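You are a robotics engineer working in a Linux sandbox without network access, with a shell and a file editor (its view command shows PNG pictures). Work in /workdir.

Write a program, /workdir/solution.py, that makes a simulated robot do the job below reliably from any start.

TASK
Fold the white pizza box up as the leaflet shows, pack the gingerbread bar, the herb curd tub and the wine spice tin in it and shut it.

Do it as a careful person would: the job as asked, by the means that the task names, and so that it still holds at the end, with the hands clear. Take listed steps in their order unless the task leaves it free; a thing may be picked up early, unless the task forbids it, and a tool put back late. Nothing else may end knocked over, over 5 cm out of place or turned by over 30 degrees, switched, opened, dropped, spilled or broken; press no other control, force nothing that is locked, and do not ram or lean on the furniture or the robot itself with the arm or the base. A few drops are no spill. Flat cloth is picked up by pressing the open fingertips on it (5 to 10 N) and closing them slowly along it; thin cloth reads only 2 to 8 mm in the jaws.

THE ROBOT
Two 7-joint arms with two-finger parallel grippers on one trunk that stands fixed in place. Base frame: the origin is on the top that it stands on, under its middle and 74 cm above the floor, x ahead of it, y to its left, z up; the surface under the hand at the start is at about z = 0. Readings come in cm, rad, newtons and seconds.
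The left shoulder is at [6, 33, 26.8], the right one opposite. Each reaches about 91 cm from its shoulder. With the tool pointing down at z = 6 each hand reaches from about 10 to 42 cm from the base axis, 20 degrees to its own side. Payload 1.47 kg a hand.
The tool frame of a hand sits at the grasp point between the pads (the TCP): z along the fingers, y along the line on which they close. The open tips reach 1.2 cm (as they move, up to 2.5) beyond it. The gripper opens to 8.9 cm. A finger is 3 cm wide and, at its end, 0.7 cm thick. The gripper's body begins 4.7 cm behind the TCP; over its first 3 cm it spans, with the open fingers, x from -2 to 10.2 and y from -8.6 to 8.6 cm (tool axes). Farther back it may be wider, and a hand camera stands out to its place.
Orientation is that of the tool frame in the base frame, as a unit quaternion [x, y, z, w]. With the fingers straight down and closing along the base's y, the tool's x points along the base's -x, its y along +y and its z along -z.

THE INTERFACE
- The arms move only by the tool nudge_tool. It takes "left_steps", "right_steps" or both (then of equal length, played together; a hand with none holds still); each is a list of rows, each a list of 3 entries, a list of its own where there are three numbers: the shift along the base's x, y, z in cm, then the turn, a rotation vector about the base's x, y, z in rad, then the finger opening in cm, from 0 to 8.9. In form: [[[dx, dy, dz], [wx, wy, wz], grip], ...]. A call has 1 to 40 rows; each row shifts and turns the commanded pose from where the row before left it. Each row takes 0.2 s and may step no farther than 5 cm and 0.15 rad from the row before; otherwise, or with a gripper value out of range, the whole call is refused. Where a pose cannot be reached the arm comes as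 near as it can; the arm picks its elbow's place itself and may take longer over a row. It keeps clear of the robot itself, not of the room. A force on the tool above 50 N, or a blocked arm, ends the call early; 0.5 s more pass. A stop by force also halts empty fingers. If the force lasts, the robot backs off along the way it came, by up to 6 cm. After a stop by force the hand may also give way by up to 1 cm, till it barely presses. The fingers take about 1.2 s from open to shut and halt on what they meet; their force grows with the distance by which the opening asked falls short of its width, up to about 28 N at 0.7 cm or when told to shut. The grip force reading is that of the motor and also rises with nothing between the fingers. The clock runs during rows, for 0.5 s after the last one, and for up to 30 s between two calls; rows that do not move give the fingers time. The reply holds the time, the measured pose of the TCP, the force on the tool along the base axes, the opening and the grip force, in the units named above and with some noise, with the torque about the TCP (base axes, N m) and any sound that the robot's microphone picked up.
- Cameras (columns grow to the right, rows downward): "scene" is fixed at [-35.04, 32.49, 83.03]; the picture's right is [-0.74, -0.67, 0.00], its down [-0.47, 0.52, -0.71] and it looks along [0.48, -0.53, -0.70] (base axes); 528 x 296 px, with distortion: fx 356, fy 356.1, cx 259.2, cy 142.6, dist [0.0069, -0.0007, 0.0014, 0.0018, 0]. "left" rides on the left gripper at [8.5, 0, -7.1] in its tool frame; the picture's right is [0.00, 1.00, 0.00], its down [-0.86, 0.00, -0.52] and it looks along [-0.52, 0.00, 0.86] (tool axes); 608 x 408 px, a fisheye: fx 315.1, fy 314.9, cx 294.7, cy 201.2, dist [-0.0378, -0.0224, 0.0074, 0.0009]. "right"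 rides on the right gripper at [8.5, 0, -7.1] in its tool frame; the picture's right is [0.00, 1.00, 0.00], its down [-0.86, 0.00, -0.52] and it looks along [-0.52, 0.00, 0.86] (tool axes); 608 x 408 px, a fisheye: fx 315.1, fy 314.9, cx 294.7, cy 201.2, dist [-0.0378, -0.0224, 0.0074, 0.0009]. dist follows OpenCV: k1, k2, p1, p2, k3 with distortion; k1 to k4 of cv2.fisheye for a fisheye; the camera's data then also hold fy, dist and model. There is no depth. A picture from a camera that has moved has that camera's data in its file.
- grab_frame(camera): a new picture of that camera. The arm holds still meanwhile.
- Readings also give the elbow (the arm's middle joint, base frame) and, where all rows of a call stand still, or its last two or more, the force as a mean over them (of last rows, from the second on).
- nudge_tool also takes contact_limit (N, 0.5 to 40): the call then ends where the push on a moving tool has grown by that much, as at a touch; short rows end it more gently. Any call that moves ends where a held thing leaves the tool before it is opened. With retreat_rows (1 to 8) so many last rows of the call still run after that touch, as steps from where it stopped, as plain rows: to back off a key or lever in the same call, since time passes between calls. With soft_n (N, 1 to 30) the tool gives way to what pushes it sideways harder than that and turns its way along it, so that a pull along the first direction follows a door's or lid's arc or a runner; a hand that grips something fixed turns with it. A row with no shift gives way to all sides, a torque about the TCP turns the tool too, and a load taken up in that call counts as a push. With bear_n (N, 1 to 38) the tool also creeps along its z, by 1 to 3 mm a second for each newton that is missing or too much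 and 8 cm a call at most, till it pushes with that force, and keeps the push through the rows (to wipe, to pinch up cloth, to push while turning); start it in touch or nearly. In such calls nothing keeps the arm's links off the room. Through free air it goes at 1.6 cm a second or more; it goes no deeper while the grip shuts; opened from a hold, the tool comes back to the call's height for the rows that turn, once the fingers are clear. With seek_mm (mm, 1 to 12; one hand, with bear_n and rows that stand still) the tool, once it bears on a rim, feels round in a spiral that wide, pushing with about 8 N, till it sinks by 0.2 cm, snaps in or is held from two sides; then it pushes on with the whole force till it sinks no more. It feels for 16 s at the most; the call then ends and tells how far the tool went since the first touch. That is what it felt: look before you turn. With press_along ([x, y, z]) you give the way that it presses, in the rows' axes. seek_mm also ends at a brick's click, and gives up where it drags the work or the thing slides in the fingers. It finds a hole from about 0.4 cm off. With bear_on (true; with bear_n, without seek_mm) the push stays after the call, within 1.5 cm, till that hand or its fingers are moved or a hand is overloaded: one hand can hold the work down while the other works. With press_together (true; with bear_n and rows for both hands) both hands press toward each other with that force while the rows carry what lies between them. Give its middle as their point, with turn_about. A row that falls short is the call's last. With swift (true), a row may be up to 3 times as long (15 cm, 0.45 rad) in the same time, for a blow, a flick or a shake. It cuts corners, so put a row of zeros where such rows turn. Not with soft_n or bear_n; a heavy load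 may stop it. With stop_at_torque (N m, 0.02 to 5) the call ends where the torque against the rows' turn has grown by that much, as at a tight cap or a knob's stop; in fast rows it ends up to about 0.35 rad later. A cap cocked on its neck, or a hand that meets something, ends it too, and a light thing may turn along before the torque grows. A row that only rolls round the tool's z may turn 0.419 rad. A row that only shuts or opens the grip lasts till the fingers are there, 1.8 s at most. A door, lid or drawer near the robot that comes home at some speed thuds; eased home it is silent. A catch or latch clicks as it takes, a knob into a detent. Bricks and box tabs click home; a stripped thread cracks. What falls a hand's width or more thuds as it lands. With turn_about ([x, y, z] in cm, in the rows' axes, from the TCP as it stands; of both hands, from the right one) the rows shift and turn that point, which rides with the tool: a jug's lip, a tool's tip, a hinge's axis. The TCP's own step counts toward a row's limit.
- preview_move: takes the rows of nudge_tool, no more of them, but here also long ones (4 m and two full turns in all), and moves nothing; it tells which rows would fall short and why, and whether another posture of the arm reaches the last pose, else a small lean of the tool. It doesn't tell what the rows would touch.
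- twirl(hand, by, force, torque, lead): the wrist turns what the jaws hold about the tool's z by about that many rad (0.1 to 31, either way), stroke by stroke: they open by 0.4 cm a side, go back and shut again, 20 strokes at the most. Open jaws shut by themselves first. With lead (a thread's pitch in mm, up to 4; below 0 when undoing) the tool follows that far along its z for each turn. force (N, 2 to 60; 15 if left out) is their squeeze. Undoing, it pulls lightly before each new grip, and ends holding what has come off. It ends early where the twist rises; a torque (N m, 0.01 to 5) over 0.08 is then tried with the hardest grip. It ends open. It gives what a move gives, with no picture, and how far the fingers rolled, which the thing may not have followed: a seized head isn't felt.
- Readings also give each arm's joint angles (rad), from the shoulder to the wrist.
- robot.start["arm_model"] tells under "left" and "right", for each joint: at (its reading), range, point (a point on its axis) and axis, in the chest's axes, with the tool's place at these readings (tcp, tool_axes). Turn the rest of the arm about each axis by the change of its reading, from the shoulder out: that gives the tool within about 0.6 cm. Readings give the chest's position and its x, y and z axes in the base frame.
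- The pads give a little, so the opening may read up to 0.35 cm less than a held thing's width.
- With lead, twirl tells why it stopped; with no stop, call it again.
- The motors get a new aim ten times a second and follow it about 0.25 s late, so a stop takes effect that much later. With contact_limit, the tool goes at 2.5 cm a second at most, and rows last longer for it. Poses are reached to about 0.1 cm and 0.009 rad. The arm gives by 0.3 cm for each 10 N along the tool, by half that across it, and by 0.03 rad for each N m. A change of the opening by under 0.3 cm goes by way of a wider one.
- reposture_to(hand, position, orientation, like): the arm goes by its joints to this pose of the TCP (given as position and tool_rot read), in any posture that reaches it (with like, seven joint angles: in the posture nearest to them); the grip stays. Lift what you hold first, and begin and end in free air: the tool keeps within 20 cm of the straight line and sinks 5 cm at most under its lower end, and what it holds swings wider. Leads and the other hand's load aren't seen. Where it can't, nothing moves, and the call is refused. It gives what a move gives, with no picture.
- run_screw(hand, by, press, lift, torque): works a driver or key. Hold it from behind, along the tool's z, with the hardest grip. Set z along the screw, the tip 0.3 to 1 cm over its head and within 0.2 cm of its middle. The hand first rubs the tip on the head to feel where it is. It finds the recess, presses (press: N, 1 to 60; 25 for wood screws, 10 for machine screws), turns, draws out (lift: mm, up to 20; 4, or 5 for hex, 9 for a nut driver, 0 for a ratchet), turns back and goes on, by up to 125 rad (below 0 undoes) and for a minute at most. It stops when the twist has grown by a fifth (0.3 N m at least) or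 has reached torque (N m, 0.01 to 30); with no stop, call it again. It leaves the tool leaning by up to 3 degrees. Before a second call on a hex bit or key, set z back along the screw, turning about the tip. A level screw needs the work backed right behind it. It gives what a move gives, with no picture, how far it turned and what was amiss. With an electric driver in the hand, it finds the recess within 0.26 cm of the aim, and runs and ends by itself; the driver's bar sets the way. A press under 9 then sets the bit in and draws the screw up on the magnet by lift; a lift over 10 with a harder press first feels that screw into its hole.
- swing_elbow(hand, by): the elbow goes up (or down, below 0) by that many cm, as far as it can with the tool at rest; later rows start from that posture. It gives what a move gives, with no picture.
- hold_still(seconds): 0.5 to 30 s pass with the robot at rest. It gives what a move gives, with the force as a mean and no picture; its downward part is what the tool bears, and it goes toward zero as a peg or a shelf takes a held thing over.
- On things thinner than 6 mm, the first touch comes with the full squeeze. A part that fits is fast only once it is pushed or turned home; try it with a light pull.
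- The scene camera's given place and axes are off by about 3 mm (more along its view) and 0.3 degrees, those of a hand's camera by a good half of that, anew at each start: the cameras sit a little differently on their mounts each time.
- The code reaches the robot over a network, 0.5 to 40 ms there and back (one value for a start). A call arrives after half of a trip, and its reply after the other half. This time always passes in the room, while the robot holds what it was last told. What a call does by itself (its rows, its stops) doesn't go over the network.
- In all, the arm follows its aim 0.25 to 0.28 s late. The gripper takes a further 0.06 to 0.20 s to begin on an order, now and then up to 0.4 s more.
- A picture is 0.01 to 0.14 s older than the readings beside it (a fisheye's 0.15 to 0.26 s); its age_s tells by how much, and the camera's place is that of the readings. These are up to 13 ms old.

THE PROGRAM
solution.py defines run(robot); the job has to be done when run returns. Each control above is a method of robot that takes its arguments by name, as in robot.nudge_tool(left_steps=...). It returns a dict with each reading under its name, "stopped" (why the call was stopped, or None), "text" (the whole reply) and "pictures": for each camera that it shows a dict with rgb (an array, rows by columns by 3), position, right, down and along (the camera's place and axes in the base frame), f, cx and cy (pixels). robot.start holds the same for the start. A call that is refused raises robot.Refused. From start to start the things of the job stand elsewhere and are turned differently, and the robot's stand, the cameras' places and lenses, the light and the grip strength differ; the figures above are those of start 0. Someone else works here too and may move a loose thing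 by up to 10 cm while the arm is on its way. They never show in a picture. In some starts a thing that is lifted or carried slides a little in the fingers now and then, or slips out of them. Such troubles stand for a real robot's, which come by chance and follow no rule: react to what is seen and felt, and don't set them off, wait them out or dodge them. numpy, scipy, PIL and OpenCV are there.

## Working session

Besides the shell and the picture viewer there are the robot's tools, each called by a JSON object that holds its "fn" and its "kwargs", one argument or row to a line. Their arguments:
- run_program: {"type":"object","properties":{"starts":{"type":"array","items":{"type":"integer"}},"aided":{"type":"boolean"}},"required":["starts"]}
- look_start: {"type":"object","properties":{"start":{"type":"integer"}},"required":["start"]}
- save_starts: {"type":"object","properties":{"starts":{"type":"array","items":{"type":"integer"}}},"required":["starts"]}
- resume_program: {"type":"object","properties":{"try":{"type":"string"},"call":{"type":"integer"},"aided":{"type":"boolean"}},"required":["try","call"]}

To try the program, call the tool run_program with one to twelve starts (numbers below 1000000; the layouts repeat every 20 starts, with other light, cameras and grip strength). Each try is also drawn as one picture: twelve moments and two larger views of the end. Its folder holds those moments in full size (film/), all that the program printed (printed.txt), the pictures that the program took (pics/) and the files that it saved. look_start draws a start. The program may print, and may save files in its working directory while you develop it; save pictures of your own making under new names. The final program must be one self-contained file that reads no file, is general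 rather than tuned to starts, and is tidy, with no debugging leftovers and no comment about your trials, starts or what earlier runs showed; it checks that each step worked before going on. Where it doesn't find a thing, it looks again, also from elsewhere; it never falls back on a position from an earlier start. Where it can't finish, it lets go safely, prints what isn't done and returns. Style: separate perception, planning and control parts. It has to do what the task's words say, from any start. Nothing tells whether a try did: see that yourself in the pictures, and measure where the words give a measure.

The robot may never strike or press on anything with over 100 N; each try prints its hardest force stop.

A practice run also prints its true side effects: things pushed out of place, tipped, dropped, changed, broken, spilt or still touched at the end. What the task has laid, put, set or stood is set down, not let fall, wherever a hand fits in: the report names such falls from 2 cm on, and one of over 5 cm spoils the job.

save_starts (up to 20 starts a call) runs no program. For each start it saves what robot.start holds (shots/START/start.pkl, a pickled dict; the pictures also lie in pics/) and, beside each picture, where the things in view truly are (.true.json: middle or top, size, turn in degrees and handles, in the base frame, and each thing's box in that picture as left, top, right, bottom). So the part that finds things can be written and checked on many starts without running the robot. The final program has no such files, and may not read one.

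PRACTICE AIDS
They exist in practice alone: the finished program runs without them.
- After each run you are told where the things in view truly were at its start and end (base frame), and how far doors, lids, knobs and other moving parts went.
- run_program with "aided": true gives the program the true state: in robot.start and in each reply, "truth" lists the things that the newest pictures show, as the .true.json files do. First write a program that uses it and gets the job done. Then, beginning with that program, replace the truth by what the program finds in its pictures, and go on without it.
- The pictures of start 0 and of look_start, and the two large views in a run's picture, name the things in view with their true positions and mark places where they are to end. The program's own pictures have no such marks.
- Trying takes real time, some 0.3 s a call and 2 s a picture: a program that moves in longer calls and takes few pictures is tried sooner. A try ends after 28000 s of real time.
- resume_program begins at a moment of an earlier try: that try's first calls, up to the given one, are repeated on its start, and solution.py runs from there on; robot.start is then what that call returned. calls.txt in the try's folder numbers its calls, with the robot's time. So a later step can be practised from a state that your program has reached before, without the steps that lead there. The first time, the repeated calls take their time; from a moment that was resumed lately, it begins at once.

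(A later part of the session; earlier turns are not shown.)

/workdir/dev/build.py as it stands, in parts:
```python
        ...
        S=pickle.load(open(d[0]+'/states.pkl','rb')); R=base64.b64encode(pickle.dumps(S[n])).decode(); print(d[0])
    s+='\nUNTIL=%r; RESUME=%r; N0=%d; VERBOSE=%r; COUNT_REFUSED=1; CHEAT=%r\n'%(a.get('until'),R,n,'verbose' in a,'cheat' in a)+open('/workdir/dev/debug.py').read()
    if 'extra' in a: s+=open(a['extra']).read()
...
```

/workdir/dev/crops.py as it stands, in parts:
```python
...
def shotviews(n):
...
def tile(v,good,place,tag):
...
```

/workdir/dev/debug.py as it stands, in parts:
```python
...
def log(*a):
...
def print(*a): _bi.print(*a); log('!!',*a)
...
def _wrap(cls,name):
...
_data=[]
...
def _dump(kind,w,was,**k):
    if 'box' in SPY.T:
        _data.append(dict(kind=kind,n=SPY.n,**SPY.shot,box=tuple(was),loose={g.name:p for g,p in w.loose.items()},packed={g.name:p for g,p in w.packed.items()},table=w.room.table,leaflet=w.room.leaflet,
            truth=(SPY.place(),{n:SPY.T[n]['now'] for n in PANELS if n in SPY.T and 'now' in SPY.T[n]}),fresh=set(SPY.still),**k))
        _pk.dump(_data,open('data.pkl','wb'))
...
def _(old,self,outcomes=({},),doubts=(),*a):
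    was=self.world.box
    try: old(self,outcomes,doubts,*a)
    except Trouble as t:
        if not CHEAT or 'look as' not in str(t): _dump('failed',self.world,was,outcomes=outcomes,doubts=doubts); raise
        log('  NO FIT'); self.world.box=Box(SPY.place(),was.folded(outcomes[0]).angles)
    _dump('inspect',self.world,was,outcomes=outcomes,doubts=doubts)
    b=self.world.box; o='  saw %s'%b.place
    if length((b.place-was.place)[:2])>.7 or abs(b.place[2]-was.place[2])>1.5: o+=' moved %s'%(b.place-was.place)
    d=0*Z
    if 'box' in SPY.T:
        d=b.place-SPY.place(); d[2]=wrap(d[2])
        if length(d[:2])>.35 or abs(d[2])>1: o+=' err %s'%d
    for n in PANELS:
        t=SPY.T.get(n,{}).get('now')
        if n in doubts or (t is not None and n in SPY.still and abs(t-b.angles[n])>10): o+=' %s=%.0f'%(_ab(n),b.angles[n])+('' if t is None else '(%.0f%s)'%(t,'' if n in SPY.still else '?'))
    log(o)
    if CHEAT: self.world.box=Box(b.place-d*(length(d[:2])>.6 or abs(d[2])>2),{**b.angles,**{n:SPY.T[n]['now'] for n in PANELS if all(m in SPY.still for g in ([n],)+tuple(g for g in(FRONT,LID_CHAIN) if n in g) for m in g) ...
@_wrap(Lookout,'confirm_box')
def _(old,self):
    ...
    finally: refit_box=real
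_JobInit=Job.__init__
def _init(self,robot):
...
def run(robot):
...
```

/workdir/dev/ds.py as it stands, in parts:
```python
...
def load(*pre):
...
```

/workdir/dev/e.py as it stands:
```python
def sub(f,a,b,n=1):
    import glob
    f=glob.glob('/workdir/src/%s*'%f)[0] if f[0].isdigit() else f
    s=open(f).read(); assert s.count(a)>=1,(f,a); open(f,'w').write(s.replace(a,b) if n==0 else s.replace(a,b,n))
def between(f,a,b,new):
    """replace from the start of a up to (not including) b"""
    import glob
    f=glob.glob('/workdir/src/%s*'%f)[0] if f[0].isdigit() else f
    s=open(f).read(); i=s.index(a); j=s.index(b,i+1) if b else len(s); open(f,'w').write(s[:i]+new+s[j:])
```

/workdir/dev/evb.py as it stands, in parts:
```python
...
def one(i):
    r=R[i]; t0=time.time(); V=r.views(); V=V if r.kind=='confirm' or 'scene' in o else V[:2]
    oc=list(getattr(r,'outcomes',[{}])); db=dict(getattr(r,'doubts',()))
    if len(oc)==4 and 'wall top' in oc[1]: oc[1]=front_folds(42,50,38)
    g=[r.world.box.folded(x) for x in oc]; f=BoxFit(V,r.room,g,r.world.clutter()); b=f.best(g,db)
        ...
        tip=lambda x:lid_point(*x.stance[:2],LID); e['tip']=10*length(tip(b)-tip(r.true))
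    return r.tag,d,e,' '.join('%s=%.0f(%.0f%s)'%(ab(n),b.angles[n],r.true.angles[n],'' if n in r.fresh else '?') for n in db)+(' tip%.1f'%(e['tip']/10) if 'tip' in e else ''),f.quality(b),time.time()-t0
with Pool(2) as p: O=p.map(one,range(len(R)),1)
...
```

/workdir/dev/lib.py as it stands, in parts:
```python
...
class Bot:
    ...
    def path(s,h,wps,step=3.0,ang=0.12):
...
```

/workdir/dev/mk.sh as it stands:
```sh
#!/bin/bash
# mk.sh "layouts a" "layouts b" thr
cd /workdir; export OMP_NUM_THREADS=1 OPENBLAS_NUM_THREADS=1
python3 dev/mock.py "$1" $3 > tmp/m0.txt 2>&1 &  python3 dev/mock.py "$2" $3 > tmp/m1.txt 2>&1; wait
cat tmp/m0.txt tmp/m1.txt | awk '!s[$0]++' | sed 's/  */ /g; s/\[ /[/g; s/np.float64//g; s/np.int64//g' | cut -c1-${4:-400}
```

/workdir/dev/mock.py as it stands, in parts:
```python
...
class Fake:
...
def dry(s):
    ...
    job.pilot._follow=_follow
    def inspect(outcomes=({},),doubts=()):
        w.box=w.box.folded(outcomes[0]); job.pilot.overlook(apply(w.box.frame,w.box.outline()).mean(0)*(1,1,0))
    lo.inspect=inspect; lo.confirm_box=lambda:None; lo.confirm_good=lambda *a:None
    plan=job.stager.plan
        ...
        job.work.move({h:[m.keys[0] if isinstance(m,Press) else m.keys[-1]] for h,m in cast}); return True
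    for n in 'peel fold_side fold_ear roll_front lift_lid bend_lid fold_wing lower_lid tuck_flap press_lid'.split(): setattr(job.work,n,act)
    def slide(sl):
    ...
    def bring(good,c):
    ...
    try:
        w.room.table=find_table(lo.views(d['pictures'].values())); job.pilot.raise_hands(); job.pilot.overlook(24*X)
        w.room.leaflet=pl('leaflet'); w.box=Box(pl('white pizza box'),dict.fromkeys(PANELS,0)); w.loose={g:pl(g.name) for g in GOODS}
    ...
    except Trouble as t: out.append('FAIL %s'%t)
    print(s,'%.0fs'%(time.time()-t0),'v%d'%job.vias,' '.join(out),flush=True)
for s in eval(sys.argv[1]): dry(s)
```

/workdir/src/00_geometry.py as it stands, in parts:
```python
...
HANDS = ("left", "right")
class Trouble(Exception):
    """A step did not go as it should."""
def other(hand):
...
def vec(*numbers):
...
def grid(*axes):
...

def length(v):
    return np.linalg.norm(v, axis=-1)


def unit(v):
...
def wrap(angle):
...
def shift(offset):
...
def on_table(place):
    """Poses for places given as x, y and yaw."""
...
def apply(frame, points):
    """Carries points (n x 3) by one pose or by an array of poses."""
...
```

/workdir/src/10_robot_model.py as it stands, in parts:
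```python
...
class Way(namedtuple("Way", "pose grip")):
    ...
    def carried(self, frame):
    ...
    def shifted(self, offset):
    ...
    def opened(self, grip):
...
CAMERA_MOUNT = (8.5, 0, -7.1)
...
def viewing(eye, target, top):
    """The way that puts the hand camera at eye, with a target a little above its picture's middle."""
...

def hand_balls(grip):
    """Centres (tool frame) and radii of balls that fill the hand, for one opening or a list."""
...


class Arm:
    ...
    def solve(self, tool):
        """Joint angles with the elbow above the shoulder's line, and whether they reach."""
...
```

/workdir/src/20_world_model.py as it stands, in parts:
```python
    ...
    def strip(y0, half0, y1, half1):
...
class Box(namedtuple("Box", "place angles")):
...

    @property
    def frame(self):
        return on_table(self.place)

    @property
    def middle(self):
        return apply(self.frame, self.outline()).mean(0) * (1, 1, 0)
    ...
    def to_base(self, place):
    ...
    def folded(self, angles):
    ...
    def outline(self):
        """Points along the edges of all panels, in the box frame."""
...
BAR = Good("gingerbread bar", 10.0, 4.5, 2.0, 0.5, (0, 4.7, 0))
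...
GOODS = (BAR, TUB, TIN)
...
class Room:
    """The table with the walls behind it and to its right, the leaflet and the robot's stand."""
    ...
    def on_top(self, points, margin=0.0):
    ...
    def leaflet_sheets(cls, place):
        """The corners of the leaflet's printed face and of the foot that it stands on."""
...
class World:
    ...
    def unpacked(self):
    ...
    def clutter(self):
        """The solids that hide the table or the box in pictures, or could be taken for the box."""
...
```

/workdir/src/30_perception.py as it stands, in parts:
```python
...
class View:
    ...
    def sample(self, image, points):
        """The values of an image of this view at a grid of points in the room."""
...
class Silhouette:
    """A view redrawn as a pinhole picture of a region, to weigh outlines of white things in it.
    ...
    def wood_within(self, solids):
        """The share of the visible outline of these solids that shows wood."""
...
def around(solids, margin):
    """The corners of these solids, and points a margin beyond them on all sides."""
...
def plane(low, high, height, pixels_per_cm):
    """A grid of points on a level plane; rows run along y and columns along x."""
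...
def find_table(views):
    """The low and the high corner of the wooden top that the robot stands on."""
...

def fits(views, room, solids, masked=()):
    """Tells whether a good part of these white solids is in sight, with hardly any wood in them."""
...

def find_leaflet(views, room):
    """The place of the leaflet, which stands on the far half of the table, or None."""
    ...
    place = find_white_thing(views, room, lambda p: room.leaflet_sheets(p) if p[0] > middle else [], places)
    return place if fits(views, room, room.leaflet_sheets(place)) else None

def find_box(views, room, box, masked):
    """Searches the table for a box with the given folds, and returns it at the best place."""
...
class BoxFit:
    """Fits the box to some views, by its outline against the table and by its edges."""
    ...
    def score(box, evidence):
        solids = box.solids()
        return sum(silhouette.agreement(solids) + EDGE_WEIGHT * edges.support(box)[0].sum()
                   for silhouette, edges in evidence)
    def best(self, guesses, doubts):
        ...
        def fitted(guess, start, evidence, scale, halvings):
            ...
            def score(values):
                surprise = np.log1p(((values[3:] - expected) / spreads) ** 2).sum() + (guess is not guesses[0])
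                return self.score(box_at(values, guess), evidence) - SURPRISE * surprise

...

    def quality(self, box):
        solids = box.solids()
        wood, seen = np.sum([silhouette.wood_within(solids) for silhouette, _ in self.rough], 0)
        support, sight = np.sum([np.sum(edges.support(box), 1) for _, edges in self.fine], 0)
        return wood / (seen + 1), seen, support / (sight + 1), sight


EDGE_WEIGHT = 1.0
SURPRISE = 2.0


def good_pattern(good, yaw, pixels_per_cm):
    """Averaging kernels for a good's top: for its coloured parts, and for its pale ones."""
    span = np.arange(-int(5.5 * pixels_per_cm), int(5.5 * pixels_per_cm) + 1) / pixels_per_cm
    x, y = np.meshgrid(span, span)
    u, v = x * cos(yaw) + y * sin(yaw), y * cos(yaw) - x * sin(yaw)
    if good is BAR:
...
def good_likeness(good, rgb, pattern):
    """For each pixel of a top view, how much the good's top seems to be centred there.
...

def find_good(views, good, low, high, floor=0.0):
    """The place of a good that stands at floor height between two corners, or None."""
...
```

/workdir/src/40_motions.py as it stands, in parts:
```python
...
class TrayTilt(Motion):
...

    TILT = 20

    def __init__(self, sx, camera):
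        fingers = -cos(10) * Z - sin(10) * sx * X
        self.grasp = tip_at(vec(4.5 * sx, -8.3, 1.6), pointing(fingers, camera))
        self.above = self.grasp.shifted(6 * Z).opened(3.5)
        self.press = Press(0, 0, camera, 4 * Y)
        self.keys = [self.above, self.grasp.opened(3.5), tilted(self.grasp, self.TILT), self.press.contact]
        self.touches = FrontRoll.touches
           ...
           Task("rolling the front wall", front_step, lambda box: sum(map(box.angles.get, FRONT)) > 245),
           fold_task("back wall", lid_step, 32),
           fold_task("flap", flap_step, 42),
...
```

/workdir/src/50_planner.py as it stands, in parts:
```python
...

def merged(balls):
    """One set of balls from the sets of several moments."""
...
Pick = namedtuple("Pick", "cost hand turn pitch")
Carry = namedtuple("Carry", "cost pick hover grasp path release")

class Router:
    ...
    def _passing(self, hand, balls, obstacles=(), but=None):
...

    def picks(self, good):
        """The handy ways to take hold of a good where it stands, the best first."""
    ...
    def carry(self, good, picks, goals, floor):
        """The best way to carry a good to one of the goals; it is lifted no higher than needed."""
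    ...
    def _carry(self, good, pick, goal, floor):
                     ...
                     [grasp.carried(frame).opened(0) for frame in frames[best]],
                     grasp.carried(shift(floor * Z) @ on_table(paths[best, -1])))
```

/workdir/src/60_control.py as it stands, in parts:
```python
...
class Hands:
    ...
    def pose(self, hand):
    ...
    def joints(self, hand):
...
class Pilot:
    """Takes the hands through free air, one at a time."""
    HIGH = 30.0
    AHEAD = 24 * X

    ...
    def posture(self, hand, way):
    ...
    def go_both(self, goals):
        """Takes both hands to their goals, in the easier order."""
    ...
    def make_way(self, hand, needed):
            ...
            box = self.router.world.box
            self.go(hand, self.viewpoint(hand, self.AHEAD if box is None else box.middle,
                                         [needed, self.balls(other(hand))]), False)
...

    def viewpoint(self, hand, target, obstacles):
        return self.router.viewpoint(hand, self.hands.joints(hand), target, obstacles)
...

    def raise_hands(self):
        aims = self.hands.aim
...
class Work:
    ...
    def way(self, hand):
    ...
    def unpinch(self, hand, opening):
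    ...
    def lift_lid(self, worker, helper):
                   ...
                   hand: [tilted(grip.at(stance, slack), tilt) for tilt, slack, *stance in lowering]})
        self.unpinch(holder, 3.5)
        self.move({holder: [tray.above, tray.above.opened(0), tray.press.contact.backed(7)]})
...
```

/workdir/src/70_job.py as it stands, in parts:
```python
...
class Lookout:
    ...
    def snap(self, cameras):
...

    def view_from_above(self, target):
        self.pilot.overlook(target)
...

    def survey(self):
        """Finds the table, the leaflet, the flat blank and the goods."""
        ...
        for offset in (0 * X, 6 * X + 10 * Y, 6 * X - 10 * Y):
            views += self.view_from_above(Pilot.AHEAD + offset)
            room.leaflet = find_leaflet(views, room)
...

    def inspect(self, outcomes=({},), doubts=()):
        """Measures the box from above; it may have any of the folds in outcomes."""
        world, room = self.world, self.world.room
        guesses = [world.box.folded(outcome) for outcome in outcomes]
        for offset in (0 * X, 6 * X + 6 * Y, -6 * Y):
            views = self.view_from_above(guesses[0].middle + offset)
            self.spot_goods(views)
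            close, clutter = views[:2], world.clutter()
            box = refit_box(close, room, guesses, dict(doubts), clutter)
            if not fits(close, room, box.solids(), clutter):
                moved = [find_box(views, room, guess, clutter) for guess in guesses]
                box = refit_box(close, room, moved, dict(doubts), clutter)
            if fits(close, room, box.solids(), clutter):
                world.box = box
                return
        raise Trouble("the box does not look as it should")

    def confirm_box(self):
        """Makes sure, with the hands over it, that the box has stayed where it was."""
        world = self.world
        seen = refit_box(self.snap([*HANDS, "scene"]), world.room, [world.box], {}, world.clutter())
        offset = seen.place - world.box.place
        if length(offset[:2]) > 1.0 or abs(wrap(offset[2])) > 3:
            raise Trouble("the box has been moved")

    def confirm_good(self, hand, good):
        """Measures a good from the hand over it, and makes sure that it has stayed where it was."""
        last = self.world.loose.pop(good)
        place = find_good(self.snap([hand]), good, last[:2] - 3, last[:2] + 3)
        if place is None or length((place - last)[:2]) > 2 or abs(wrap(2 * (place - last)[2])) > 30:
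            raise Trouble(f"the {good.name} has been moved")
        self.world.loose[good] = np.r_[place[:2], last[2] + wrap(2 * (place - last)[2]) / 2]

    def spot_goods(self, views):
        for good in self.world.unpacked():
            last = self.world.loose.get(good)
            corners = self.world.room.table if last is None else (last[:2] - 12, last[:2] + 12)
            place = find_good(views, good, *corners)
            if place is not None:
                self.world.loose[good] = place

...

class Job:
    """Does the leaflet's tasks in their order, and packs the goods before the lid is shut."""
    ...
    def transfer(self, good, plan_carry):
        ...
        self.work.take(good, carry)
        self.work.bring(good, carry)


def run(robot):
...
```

```bash
cd /workdir; for r in 058_start1 058_start3 059_start1; do echo $r; python3 - runs/$r/all.txt <<'E'
import sys,re
last={}
step=''
for l in open(sys.argv[1]):
    if l.startswith('>>> =='): step=l[7:40].strip()
    m=dict(re.findall(r'(LBE|RBE|LFE|RFE)=(-?\d+)',l)) if l[0]=='#' else {}
    for k,v in m.items():
        v=int(v)
        if k in last and abs(v-last[k])>=3 and 'ear' not in step and 'side' not in step: print(' ',step,'|',k,last[k],'->',v,l[:150].strip())
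        last[k]=v
print(last)
E
done 2>&1 | cut -c1-230 | head -50
```

```text
058_start1
  roll the front wall into its slot | LFE 81 -> 92 #268 491 nud L(-0.98 -5.75 6.10) w0.00 F(-0 -2 2) R(-0.04 7.39 0.61) w0.02 F(1 4 21) d(-0.2 0.2 0) FW=91 WT=40 IW=38 LS=86 LFE=92 LBE=82 RS=86 RFE=91
  roll the front wall into its slot | RFE 83 -> 91 #268 491 nud L(-0.98 -5.75 6.10) w0.00 F(-0 -2 2) R(-0.04 7.39 0.61) w0.02 F(1 4 21) d(-0.2 0.2 0) FW=91 WT=40 IW=38 LS=86 LFE=92 LBE=82 RS=86 RFE=91
  roll the front wall into its slot | RBE 83 -> 77 #273 501 nud L(-0.99 -7.00 0.36) w0.00 F(1 10 0) R(-0.19 6.86 0.62) w0.02 F(-2 -6 13) d(-0.2 -2.2 1) FW=89 WT=94 IW=66 LS=90 LFE=90 LBE=82 RS=90 RFE=9
  roll the front wall into its slot | LFE 90 -> 87 #274 504 nud L(0.01 -8.32 6.91) w0.00 F(1 0 0) R(-0.18 6.92 0.64) w0.02 F(-0 -4 14) d(-0.3 -2.1 1) FW=50 WT=55 IW=35 LS=90 LFE=87 LBE=82 RS=90 RFE=87
  roll the front wall into its slot | RFE 90 -> 87 #274 504 nud L(0.01 -8.32 6.91) w0.00 F(1 0 0) R(-0.18 6.92 0.64) w0.02 F(-0 -4 14) d(-0.3 -2.1 1) FW=50 WT=55 IW=35 LS=90 LFE=87 LBE=82 RS=90 RFE=87
  roll the front wall into its slot | RBE 77 -> 72 #277 509 nud R(2.03 7.30 8.45) w0.02 F(0 -1 -0) d(-0.1 -1.8 1) FW=50 WT=55 IW=35 LS=90 LFE=87 LBE=82 RS=89 RFE=86 RBE=72
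  roll the front wall into its slot | LFE 83 -> 86 #403 753 nud L(-1.06 -5.71 6.05) w0.01 F(-0 -0 0) R(-0.01 7.51 0.61) w0.02 F(4 2 23) d(-0.1 0.4 0) FW=61 WT=66 IW=40 LS=86 LFE=86 LBE=82 RS=86 RFE=86
  roll the front wall into its slot | RFE 83 -> 86 #403 753 nud L(-1.06 -5.71 6.05) w0.01 F(-0 -0 0) R(-0.01 7.51 0.61) w0.02 F(4 2 23) d(-0.1 0.4 0) FW=61 WT=66 IW=40 LS=86 LFE=86 LBE=82 RS=86 RFE=86
  roll the front wall into its slot | LFE 82 -> 85 #430 805 nud L(-0.87 -5.64 5.99) w0.01 F(0 0 0) R(-0.02 7.48 0.60) w0.02 F(5 2 22) d(-0.0 0.4 0) FW=60 WT=67 IW=41 LS=85 LFE=85 LBE=82 RS=86 RFE=85 RB
  roll the front wall into its slot | LFE 85 -> 90 #431 809 nud L(-0.88 -4.51 0.28) w0.01 F(-0 2 1) R(-0.05 7.43 0.60) w0.02 F(4 1 22) d(-0.0 0.4 0) FW=88 WT=73 IW=87 LS=91 LFE=90 LBE=82 RS=91 RFE=90 R
  roll the front wall into its slot | RFE 85 -> 90 #431 809 nud L(-0.88 -4.51 0.28) w0.01 F(-0 2 1) R(-0.05 7.43 0.60) w0.02 F(4 1 22) d(-0.0 0.4 0) FW=88 WT=73 IW=87 LS=91 LFE=90 LBE=82 RS=91 RFE=90 R
  raise the back wall and the lid t | LBE 82 -> 88 #527 973 nud L(-3.07 -2.96 0.53) w0.00 F(2 1 18) R(-1.93 9.29 22.06) w0.30 F(-2 0 -5) d(-0.2 0.3 0) FW=90 WT=78 IW=100 BW=64 Ld=32 F=-10 LS=89 LBE=88
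  raise the back wall and the lid t | RBE 79 -> 87 #527 973 nud L(-3.07 -2.96 0.53) w0.00 F(2 1 18) R(-1.93 9.29 22.06) w0.30 F(-2 0 -5) d(-0.2 0.3 0) FW=90 WT=78 IW=100 BW=64 Ld=32 F=-10 LS=89 LBE=88
  raise the back wall and the lid t | LBE 89 -> 86 #529 977 nud L(-3.09 -2.93 0.50) w0.00 F(1 1 18) R(-1.98 15.45 20.83) w0.32 F(0 2 1) d(-0.3 0.4 0) FW=90 WT=78 IW=100 BW=45 Ld=36 F=-15 LS=89 LBE=86 R
  raise the back wall and the lid t | RBE 89 -> 85 #529 977 nud L(-3.09 -2.93 0.50) w0.00 F(1 1 18) R(-1.98 15.45 20.83) w0.32 F(0 2 1) d(-0.3 0.4 0) FW=90 WT=78 IW=100 BW=45 Ld=36 F=-15 LS=89 LBE=86 R
  raise the back wall and the lid t | LBE 86 -> 82 #530 980 nud L(-3.08 -2.92 0.50) w0.00 F(2 1 18) R(-2.01 23.61 16.57) w0.32 F(-2 2 1) d(-0.2 0.4 0) FW=90 WT=78 IW=100 BW=27 Ld=28 F=-4 LS=89 LBE=82 R
  raise the back wall and the lid t | RBE 89 -> 85 #557 1025 nud L(2.87 -2.84 0.25) w0.00 F(0 -0 18) R(-2.13 15.49 20.66) w0.32 F(1 1 1) d(-0.1 0.4 1) FW=90 WT=78 IW=100 BW=41 Ld=41 F=-16 LS=89 RS=89 R
  raise the back wall and the lid t | RBE 89 -> 85 #586 1071 nud L(2.95 -2.82 0.28) w0.00 F(2 -0 20) R(-1.96 15.58 21.10) w0.33 F(1 1 2) d(-0.1 0.1 1) FW=90 WT=78 IW=100 BW=45 Ld=35 F=-14 LS=89 RS=89 R
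  raise the back wall and the lid t | RBE 89 -> 86 #614 1115 nud L(2.95 -2.78 0.26) w0.00 F(1 -2 18) R(-2.03 15.70 21.13) w0.35 F(-1 0 0) d(-0.1 0.2 1) FW=90 WT=78 IW=100 BW=48 Ld=31 F=-13 LS=89 RS=89
{'LFE': 90, 'LBE': 82, 'RFE': 90, 'RBE': 85}
058_start3
  roll the front wall into its slot | LFE 81 -> 93 #311 558 nud L(0.93 -5.70 6.24) w0.00 F(-1 -3 2) R(0.03 7.49 0.62) w0.00 F(3 4 23) d(-0.1 0.2 0) FW=91 WT=45 IW=29 LS=85 LFE=93 LBE=83 RS=84 RFE=94 RB
  roll the front wall into its slot | RFE 82 -> 94 #311 558 nud L(0.93 -5.70 6.24) w0.00 F(-1 -3 2) R(0.03 7.49 0.62) w0.00 F(3 4 23) d(-0.1 0.2 0) FW=91 WT=45 IW=29 LS=85 LFE=93 LBE=83 RS=84 RFE=94 RB
  roll the front wall into its slot | LFE 93 -> 90 #312 562 nud L(1.00 -4.38 0.56) w0.00 F(0 2 2) R(0.03 7.48 0.62) w0.00 F(4 3 22) d(-0.1 0.2 0) FW=89 WT=97 IW=60 LS=90 LFE=90 LBE=83 RS=90 RFE=90 RBE=
  roll the front wall into its slot | RFE 94 -> 90 #312 562 nud L(1.00 -4.38 0.56) w0.00 F(0 2 2) R(0.03 7.48 0.62) w0.00 F(4 3 22) d(-0.1 0.2 0) FW=89 WT=97 IW=60 LS=90 LFE=90 LBE=83 RS=90 RFE=90 RBE=
  roll the front wall into its slot | LFE 90 -> 87 #317 572 nud L(0.00 -8.35 6.93) w0.00 F(0 -0 -1) R(-0.19 6.98 0.60) w0.00 F(0 -5 16) d(-0.3 -1.3 -1) FW=47 WT=55 IW=45 LS=90 LFE=87 LBE=83 RS=90 RFE=8
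  roll the front wall into its slot | RFE 90 -> 87 #317 572 nud L(0.00 -8.35 6.93) w0.00 F(0 -0 -1) R(-0.19 6.98 0.60) w0.00 F(0 -5 16) d(-0.3 -1.3 -1) FW=47 WT=55 IW=45 LS=90 LFE=87 LBE=83 RS=90 RFE=8
  roll the front wall into its slot | RFE 82 -> 86 #467 893 nud L(0.99 -5.67 5.94) w0.00 F(0 -0 2) R(-0.13 7.51 0.59) w0.00 F(3 4 25) d(-0.1 -0.1 0) FW=58 WT=62 IW=50 LS=88 LFE=87 LBE=82 RS=86 RFE=86 R
{'LFE': 84, 'LBE': 82, 'RFE': 82, 'RBE': 82}
059_start1
  roll the front wall into its slot | LFE 81 -> 92 #269 521 nud L(-0.97 -5.77 6.07) w0.02 F(0 -3 2) R(-0.11 7.73 0.61) w0.00 F(2 -3 29) d(-0.2 0.3 0) FW=91 WT=40 IW=37 LS=86 LFE=92 LBE=82 RS=86 RFE=92
  roll the front wall into its slot | RFE 83 -> 92 #269 521 nud L(-0.97 -5.77 6.07) w0.02 F(0 -3 2) R(-0.11 7.73 0.61) w0.00 F(2 -3 29) d(-0.2 0.3 0) FW=91 WT=40 IW=37 LS=86 LFE=92 LBE=82 RS=86 RFE=92
  lift the lid t613 | LBE 82 -> 86 #370 679 nud L(0.05 0.27 0.25) w0.00 F(2 -0 22) R(-1.86 17.68 20.40) w0.30 F(-1 -3 -8) d(-0.2 0.2 -1) FW=89 WT=84 IW=96 BW=50 Ld=21 F=-3 LS=89 LFE=90
  lift the lid t613 | RBE 84 -> 87 #370 679 nud L(0.05 0.27 0.25) w0.00 F(2 -0 22) R(-1.86 17.68 20.40) w0.30 F(-1 -3 -8) d(-0.2 0.2 -1) FW=89 WT=84 IW=96 BW=50 Ld=21 F=-3 LS=89 LFE=90
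  lift the lid t613 | LBE 86 -> 82 #371 681 nud L(-0.06 0.23 0.26) w0.00 F(-0 0 21) R(-1.97 25.45 14.60) w0.27 F(1 2 0) d(-0.2 0.2 0) FW=89 WT=84 IW=96 BW=22 Ld=24 F=-4 LS=89 LFE=90 LBE
  raise the back wall and the lid t | RBE 89 -> 86 #398 725 nud L(2.88 -1.14 0.25) w0.00 F(-0 2 18) R(-1.84 20.36 19.29) w0.28 F(-3 1 1) d(-0.1 0.8 -0) FW=89 WT=84 IW=96 BW=43 Ld=23 F=-6 LS=89 LFE=90 R
  crease the lid and fold in the fl | LBE 83 -> 87 #422 767 nud L(2.97 -2.98 0.25) w0.00 F(2 -2 16) R(-1.88 7.24 21.55) w0.30 F(3 -1 3) d(-0.1 0.3 0) FW=89 WT=84 IW=96 BW=61 Ld=42 F=-10 LS=89 LBE=87 RS
  crease the lid and fold in the fl | RBE 85 -> 88 #422 767 nud L(2.97 -2.98 0.25) w0.00 F(2 -2 16) R(-1.88 7.24 21.55) w0.30 F(3 -1 3) d(-0.1 0.3 0) FW=89 WT=84 IW=96 BW=61 Ld=42 F=-10 LS=89 LBE=87 RS
  crease the lid and fold in the fl | LBE 87 -> 84 #423 769 nud L(2.99 -2.93 0.25) w0.00 F(3 -0 18) R(-1.80 21.20 18.59) w0.30 F(0 -1 -1) d(-0.1 0.4 0) FW=89 WT=84 IW=96 BW=39 Ld=21 F=28 LS=89 LBE=84 R
{'LFE': 90, 'LBE': 85, 'RFE': 90, 'RBE': 85}
```

```bash
cd /workdir; export OMP_NUM_THREADS=1 OPENBLAS_NUM_THREADS=1; python3 - <<'E'
import sys; sys.path.insert(0,'dev')
from e import *
# perception
between('30','    def quality(self, box):','def good_pattern','''    def quality(self, box):
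        """How well the edges of a box show, less the share of wood within its outline."""
        solids = box.solids()
        wood, seen = np.sum([silhouette.wood_within(solids) for silhouette, _ in self.rough], 0)
        support, sight = np.sum([np.sum(edges.support(box), 1) for _, edges in self.fine], 0)
        return support / max(sight, 200) - wood / (seen + 1)


def measure_box(views, room, guesses, doubts, masked):
    """The box that shows near one of the guesses, or None."""
    fit = BoxFit(views, room, guesses, masked)
    box = fit.best(guesses, doubts)
    return box if fit.quality(box) > 0.13 else None


''')
sub('30','EDGE_WEIGHT * ','')
sub('30','SURPRISE * surprise','2 * surprise')
between('30','def find_good',None,'''def find_good(views, room, good, near=None, radius=np.inf, floor=0.0):
    """The place of a good that stands at floor height within a radius of a place, or None."""
    def peak(view, near, radius, yaws, pixels_per_cm):
        low, high = np.maximum(room.table[0], near[:2] - radius), np.minimum(room.table[1], near[:2] + radius)
        points = plane(low - 6, high + 6, floor + good.height, pixels_per_cm)
        possible = (view.sample(np.float32(view.open), points) * room.on_top(points, 2)
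                    * (length(points[..., :2] - near[:2]) < radius))
        rgb, best = view.sample(view.rgb, points), (0, near)
        for yaw in yaws if good is BAR else [0]:
            likeness = possible * good_likeness(good, rgb, good_pattern(good, yaw, pixels_per_cm))
            at = np.unravel_index(likeness.argmax(), likeness.shape)
            if likeness[at] > best[0]:
                best = likeness[at], vec(*points[at][:2], yaw)
        return best

    def closely(view):
        place = peak(view, 0 * Z if near is None else near, radius, range(0, 180, 12), 3)[1]
        likeness, place = peak(view, place, min(radius, 1), place[2] + np.arange(-8, 9, 2), 8)
        good_enough = likeness > (0.42 if good is BAR else 0.2)
        return good_enough * (likeness + 0.2 * (view.camera["model"] == "fisheye")), place

    rating, place = max(map(closely, views), key=lambda result: result[0])
    return place if rating else None
''')
between('30','def fits(','def find_leaflet','')
sub('30','''    return place if fits(views, room, room.leaflet_sheets(place)) else None''','''    sheets = room.leaflet_sheets(place)
    wood, seen = np.sum([Silhouette(view, room, around(sheets, 2), 3).wood_within(sheets) for view in views], 0)
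    return place if seen > 1200 and wood < 0.06 * seen else None''')
# job
between('70','    def view_from_above','    def survey','''    def view_from_above(self, points):
        self.pilot.overlook(points)
        return self.snap([*HANDS, "scene"])

''')
sub('70','views += self.view_from_above(Pilot.AHEAD + offset)','views += self.view_from_above(Pilot.AHEAD + offset)')
between('70','    def inspect','class Job','''    def inspect(self, outcomes=({},), doubts=()):
        """Measures the box from above; it may have any of the folds in outcomes."""
        world, room = self.world, self.world.room
        guesses = [world.box.folded(outcome) for outcome in outcomes]
        for offset in (0 * X, 6 * X + 6 * Y, -6 * Y):
            views = self.view_from_above(guesses[0].corners + offset)
            self.spot_goods(views)
            measure = partial(measure_box, views, room, doubts=dict(doubts), masked=world.clutter())
            box = measure(guesses) or measure([find_box(views, room, guess, world.clutter()) for guess in guesses])
            if box:
                world.box = box
                return
        raise Trouble("the box does not look as it should")

    def confirm_box(self):
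        """Makes sure, with the hands over it, that the box has stayed where it was."""
        world = self.world
        fit = BoxFit(self.snap([*HANDS, "scene"]), world.room, [world.box], world.clutter())
        offset = fit.best([world.box], {}).place - world.box.place
        if length(offset[:2]) > 1.0 or abs(wrap(offset[2])) > 3:
            raise Trouble("the box has been moved")

    def confirm_good(self, hand, good):
        """Measures a good from the hand over it, and makes sure that it has stayed where it was."""
        last = self.world.loose[good]
        place = find_good(self.snap([hand]), self.world.room, good, last, 4)
        if place is None or length((place - last)[:2]) > 2 or abs(wrap(2 * (place - last)[2])) > 30:
            del self.world.loose[good]
            raise Trouble(f"the {good.name} has been moved")
        self.world.loose[good] = np.r_[place[:2], last[2] + wrap(2 * (place - last)[2]) / 2]

    def confirm_release(self, hand, good, point):
        """Measures a good from the hand that has just set it down at a point."""
        place = find_good(self.snap([hand]), self.world.room, good, point, 4, point[2])
        if place is not None:
            self.world.loose[good] = place

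    def spot_goods(self, views):
        for good in self.world.unpacked():
            last = self.world.loose.get(good)
            place = find_good(views, self.world.room, good, last, np.inf if last is None else 13)
            if place is not None and (last is None or length((place - last)[:2]) > 1):
                self.world.loose[good] = place

    def search(self):
        """Looks all over the table for the goods whose places are not known."""
        spots = iter(self.SEARCH_SPOTS)
        while missing := [good for good in self.world.unpacked() if good not in self.world.loose]:
            if (spot := next(spots, None)) is None:
                raise Trouble(f"the {missing[0].name} is not to be found")
            with suppress(Trouble):
                self.spot_goods(self.view_from_above(area_round(*spot)))


''')
sub('70','''        self.work.bring(good, carry)
''','''        self.work.bring(good, carry)
        self.lookout.confirm_release(hand, good, carry.spot)
''')
# planner
sub('50','"cost pick hover grasp path release")','"cost pick hover grasp path release spot")')
sub('50','''grasp.carried(shift(floor * Z) @ on_table(paths[best, -1])))''','''grasp.carried(shift(floor * Z) @ on_table(paths[best, -1])), vec(*goal[:2], floor))''')
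between('50','    def viewpoint','    def picks','''    def viewpoint(self, hand, joints, points, obstacles, other_eye=None):
        """A way from which the hand's camera sees points from above, and leaves them in the other's sight."""
        side, target = np.sign(self.arms[hand].shoulder[1]), (points.min(0) + points.max(0)) / 2
        offsets = grid((0, -5, 5, 10, 16), (22, 16, 10, 0, -10, 30, 40, 50), (45, 52))
        ways = [viewing(target * (1, 1, 0) + offset * (1, side, 1), target, top)
                for top in (X, -X, Y, -Y) for offset in offsets]
        poses = np.array([way.pose for way in ways])
        costs, (centres, radii) = self.clearance.run(hand, poses[:, None], 0)
        costs += self._passing(hand, (centres[:, 0], radii + 1.5), obstacles)
        costs += 0.25 * np.abs(self.arms[hand].solve(poses)[0] - joints).max(-1)
        unseen = ~in_picture(poses, points)
        for balls in obstacles:
            unseen |= hidden(apply(poses, np.array([CAMERA_MOUNT])), points, balls)
        if other_eye is not None:
            costs += 6 * hidden(other_eye, points, (centres[:, 0], radii)).mean(-1)
        return ways[np.argmin(costs + 6 * unseen.mean(-1) + np.tile(0.12 * length(offsets - offsets[0]), 4))]

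''')
sub('50','''def merged(balls):''','''def hidden(eye, points, balls):
    """For each point, whether one of the balls is in the way from an eye (1 x 3) to it."""
    centres, radii = balls
    along = unit(points - eye) @ np.swapaxes(centres - eye, -1, -2)
    return ((along > 0) & ((length(centres - eye) ** 2 - radii ** 2)[..., None, :] < along ** 2)).any(-1)


def merged(balls):''')
sub('10','''def hand_balls(grip):''','''def in_picture(tool, points):
    """For each point, whether it is in the hand camera's picture and clear of the fingers."""
    x, y, z = np.moveaxis(apply(np.linalg.inv(tool), points) - CAMERA_MOUNT, -1, 0)
    return (np.abs(np.degrees(np.arctan2(x, z)) + 17) < 20) & (np.abs(y) < 1.1 * np.hypot(x, z))


def hand_balls(grip):''')
between('20','    @property\n    def middle','    @property\n    def stance','''    @property
    def corners(self):
        """Some points that span the box, in the base frame."""
        return np.concatenate([solid[::4] for solid in self.solids()])

''')
sub('00','''def length(v):''','''def area_round(x, y):
    """Points that span a patch of the table."""
    return grid((x - 10, x, x + 10), (y - 15, y, y + 15), [0])


def length(v):''')
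sub('60','AHEAD = 24 * X','AHEAD = area_round(24, 0)')
sub('60','box.middle','box.corners')
between('60','    def viewpoint','    def raise_hands','''    def viewpoint(self, hand, *sight):
        return self.router.viewpoint(hand, self.hands.joints(hand), *sight)

    def overlook(self, points):
        """Both hands go where they see some points from their own sides."""
        first = "left" if points[:, 1].mean() < 0 else "right"
        goal = self.viewpoint(first, points, [])
        eye = apply(goal.pose, np.array([CAMERA_MOUNT]))
        self.go_both({first: goal, other(first): self.viewpoint(other(first), points, [self.posture(first, goal)], eye)})

''')
sub('40','''        self.above = self.grasp.shifted(6 * Z).opened(3.5)''','''        self.above = self.grasp.shifted(8 * Z).opened(self.WIDE)''')
sub('40','''    TILT = 20
''','''    TILT = 20
    WIDE = 7.0
''')
sub('40','''        self.keys = [self.above, self.grasp.opened(3.5), tilted''','''        self.keys = [self.above.opened(3.5), self.grasp.opened(self.WIDE), tilted''')
sub('60','self.unpinch(holder, 3.5)','self.unpinch(holder, tray.WIDE)')
sub('40','lid_step, 32','lid_step, 27')
# dev
between('dev/debug.py',"@_wrap(Lookout,'confirm_box')","_JobInit=",'''@_wrap(BoxFit,'best')
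def _(old,self,guesses,doubts):
    b=old(self,guesses,doubts); SPY.fit=b; SPY.q=self.quality(b); return b
@_wrap(Lookout,'confirm_box')
def _(old,self):
    try: old(self)
    finally:
        _dump('confirm',self.world,self.world.box); d=SPY.fit.place-self.world.box.place
        if length(d[:2])>.5 or abs(d[2])>1.5 or SPY.q<.15: log('  confirm',d,'q%.2f'%SPY.q)
''')
sub('dev/debug.py',"o='  saw %s'%b.place","o='  saw %s'%b.place+(' q%.2f'%SPY.q if SPY.q<.22 else '')")
sub('dev/debug.py',"""    if 'box' in SPY.T:
        _data.append(""","""    if 1:
        _data.append(""")
sub('dev/debug.py',"truth=(SPY.place(),","truth=(SPY.place() if 'box' in SPY.T else w.box.place,")
sub('dev/mock.py',"job.pilot.overlook(apply(w.box.frame,w.box.outline()).mean(0)*(1,1,0))","job.pilot.overlook(w.box.corners); sight()")
sub('dev/mock.py',"    def inspect(","""    job.sights=[]
    def sight():
        P=w.box.corners; job.sights.append([(in_picture(job.hands.pose(h),P)&~hidden(apply(job.hands.pose(h),np.array([CAMERA_MOUNT])),P,job.pilot.balls(other(h)))).mean() for h in HANDS])
    def inspect(""")
sub('dev/mock.py',"lo.confirm_good=lambda *a:None","lo.confirm_good=lo.confirm_release=lambda *a:None")
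sub('dev/mock.py',"job.pilot.overlook(24*X)","job.pilot.overlook(Pilot.AHEAD)")
sub('dev/mock.py',"'v%d'%job.vias,","'v%d'%job.vias,'sight %.2f %.2f'%(np.mean(job.sights),np.max(job.sights,1).min()),")
sub('dev/mock.py',"roll_front lift_lid","roll_front raise_lid lift_lid")
sub('dev/evb.py',"f.quality(b)","(0,0,f.quality(b),0)")
sub('dev/evb.py',"V=V if r.kind=='confirm' or 'scene' in o else V[:2]","pass")
E
cat > dev/evg.py <<'E'
import sys,time,json; sys.path.insert(0,'/workdir/dev')
from crops import *
from multiprocessing import Pool
cv2.setNumThreads(1)
R=[r for r in load(*sys.argv[1:]) if r.kind=='inspect']; R=R[::4]
def shot(n):
    V,T=shotviews(n); room=Room([]); room.table=find_table(V.values()); o=''
    for g in GOODS:
        p=find_good(list(V.values()),room,g)
        o+=' -' if p is None else ' ?%s'%p if g.name not in T else ' %.1f'%length(p[:2]-T[g.name]['centre'][:2])
    return '%d:%s'%(n,o)
def one(i):
    r=R[i]; V=r.views(); o=''; t=time.time()
    pl={**r.world.loose,**{g:r.world.box.to_base(p) for g,p in r.world.packed.items()}}
    for g in GOODS:
        p=find_good(V,r.room,g); o+=' -' if p is None else ' ?%s'%p if g not in pl or length((p-pl[g])[:2])>2 else ' %.1f'%length((p-pl[g])[:2])
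    return '%s:%s'%(r.tag,o)
with Pool(2) as p: print(' | '.join(p.map(shot,range(20)))); print(' | '.join(p.map(one,range(len(R)))))
E
time python3 dev/evg.py 058 059; dev/mk.sh "(1,)" "(3,)" 99 700
```

```text
0: - - 0.1 | 1: 0.2 0.6 0.5 | 2: - 0.3 - | 3: 0.3 - 0.1 | 4: 0.5 0.3 - | 5: 0.1 1.2 - | 6: 0.5 - - | 7: 0.1 0.2 0.2 | 8: - 0.5 0.3 | 9: 0.5 0.3 - | 10: 0.6 0.9 0.1 | 11: - - - | 12: - 0.5 0.3 | 13: 0.3 - 0.2 | 14: 0.5 0.4 0.3 | 15: - - - | 16: 0.8 0.5 0.4 | 17: 0.3 - 0.3 | 18: 0.8 - - | 19: - - 0.3
058/1:13: 0.1 0.0 0.0 | 058/1:111: 0.1 0.5 - | 058/1:194: 0.1 0.4 - | 058/1:295: 0.1 0.5 - | 058/1:418: 0.1 0.5 - | 058/1:540: 0.1 0.5 - | 058/3:13: 0.5 ?[19.7 33.1  0. ] 0.2 | 058/3:115: 0.5 - 0.6 | 058/3:198: 0.0 - - | 058/3:287: 0.5 - - | 058/3:455: 0.4 - - | 059/1:330: 0.1 0.4 - | 059/1:436: 0.1 0.2 - | 059/1:576: 0.0 0.3 0.2
1 73s v0 sight 0.98 1.00 peelR1 sideR1 >26,-8,180(0) peelL1 sideL3 earL2 earL1 >26,-4,165(0) earR1 earR3 peelL2 rontL1 >26,-8,180(0) lidR0 lidR0 lidR0 >22,4,255(0) wingL0 wingR0 pkR0 gR:26,2(3) pkR2 hR:18,1(3) pkR1 wL:20,7(3) lidL1 flapL1 lidL0
3 81s v6 sight 0.98 0.88 peelL1 sideR2 >22,-16,150(0) peelR1 sideL2 >20,0,180(0) earL1 earL3 earR1 earR3 >18,0,150(0) peelL1 rontL3 >22,4,180(0) lidR0 lidR1 lidR1 wingR0 >24,-12,270(0) wingR0 pkL0 gL:28,-12(4) pkL1 hR:21,-15(3) pkL1 wL:21,-8(2) lidL1 flapL0 lidR0
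real	0m50.174s
user	1m27.933s
sys	0m1.208s
```

```bash
cd /workdir; grep -n -E '^\s*(25[6-9]|60[8-9]|61[0-4])\b' runs/059_start1/calls.txt | cut -c1-120; grep -E '^#(258|259|60[5-9]|61[0-4]) ' runs/059_start1/all.txt | cut -c1-60; grep -c REFUSED runs/059_start1/log.txt; grep REFUSED runs/059_start1/log.txt; python3 dev/build.py resume=059_start1:611
```

```text
256:256 463.9 s grab_frame
257:257 463.9 s grab_frame
258:258 495.6 s reposture_to
259:259 498.3 s reposture_to
608:608 1076.2 s hold_still
609:609 1076.2 s grab_frame
610:610 1076.2 s grab_frame
611:611 1076.2 s grab_frame
612:612 1084.1 s reposture_to
613:613 1086.1 s nudge_tool
614:614 1087.1 s hold_still
#258 496 rep L(-4.35 -22.00 7.18) w0.02 F(0 -0 -0) q[ 0.4 -0
#259 498 rep R(2.14 7.45 8.41) w0.00 F(0 -1 -0) q[ 1.  -0.5 
#606 1074 rep L(-6.06 2.31 36.69) w0.00 F(0 -0 -0) q[ 0.8 -0
#607 1075 rep R(17.62 8.65 36.72) w0.01 F(1 -1 0) q[ 0.7 -0.
#608 1076 hol d(0.0 0.0 0)  stops so far: 1, the hardest at 
#612 1084 rep L(-18.75 6.91 7.49) w0.00 F(0 -0 -1) q[ 0.6 -0
#613 1086 nud L(-18.57 6.92 8.30) w7.82 F(-0 -0 -0) d(0.0 0.
#614 1087 hol d(0.0 0.0 0)  stops so far: 1, the hardest at 
1
#671 REFUSED reposture_to it found no way there; nothing moved
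/workdir/runs/059_start1
2666 lines
```

```bash
cd /workdir; python3 dev/build.py; (nohup sh -c 'sleep 120; for i in 1 2 3 4 5 6; do top -b -n 2 -d 20 | grep -A6 "PID USER" | tail -7 | cut -c1-90; sleep 30; done' > tmp/top.txt 2>&1 &)
```

```text
2666 lines
```

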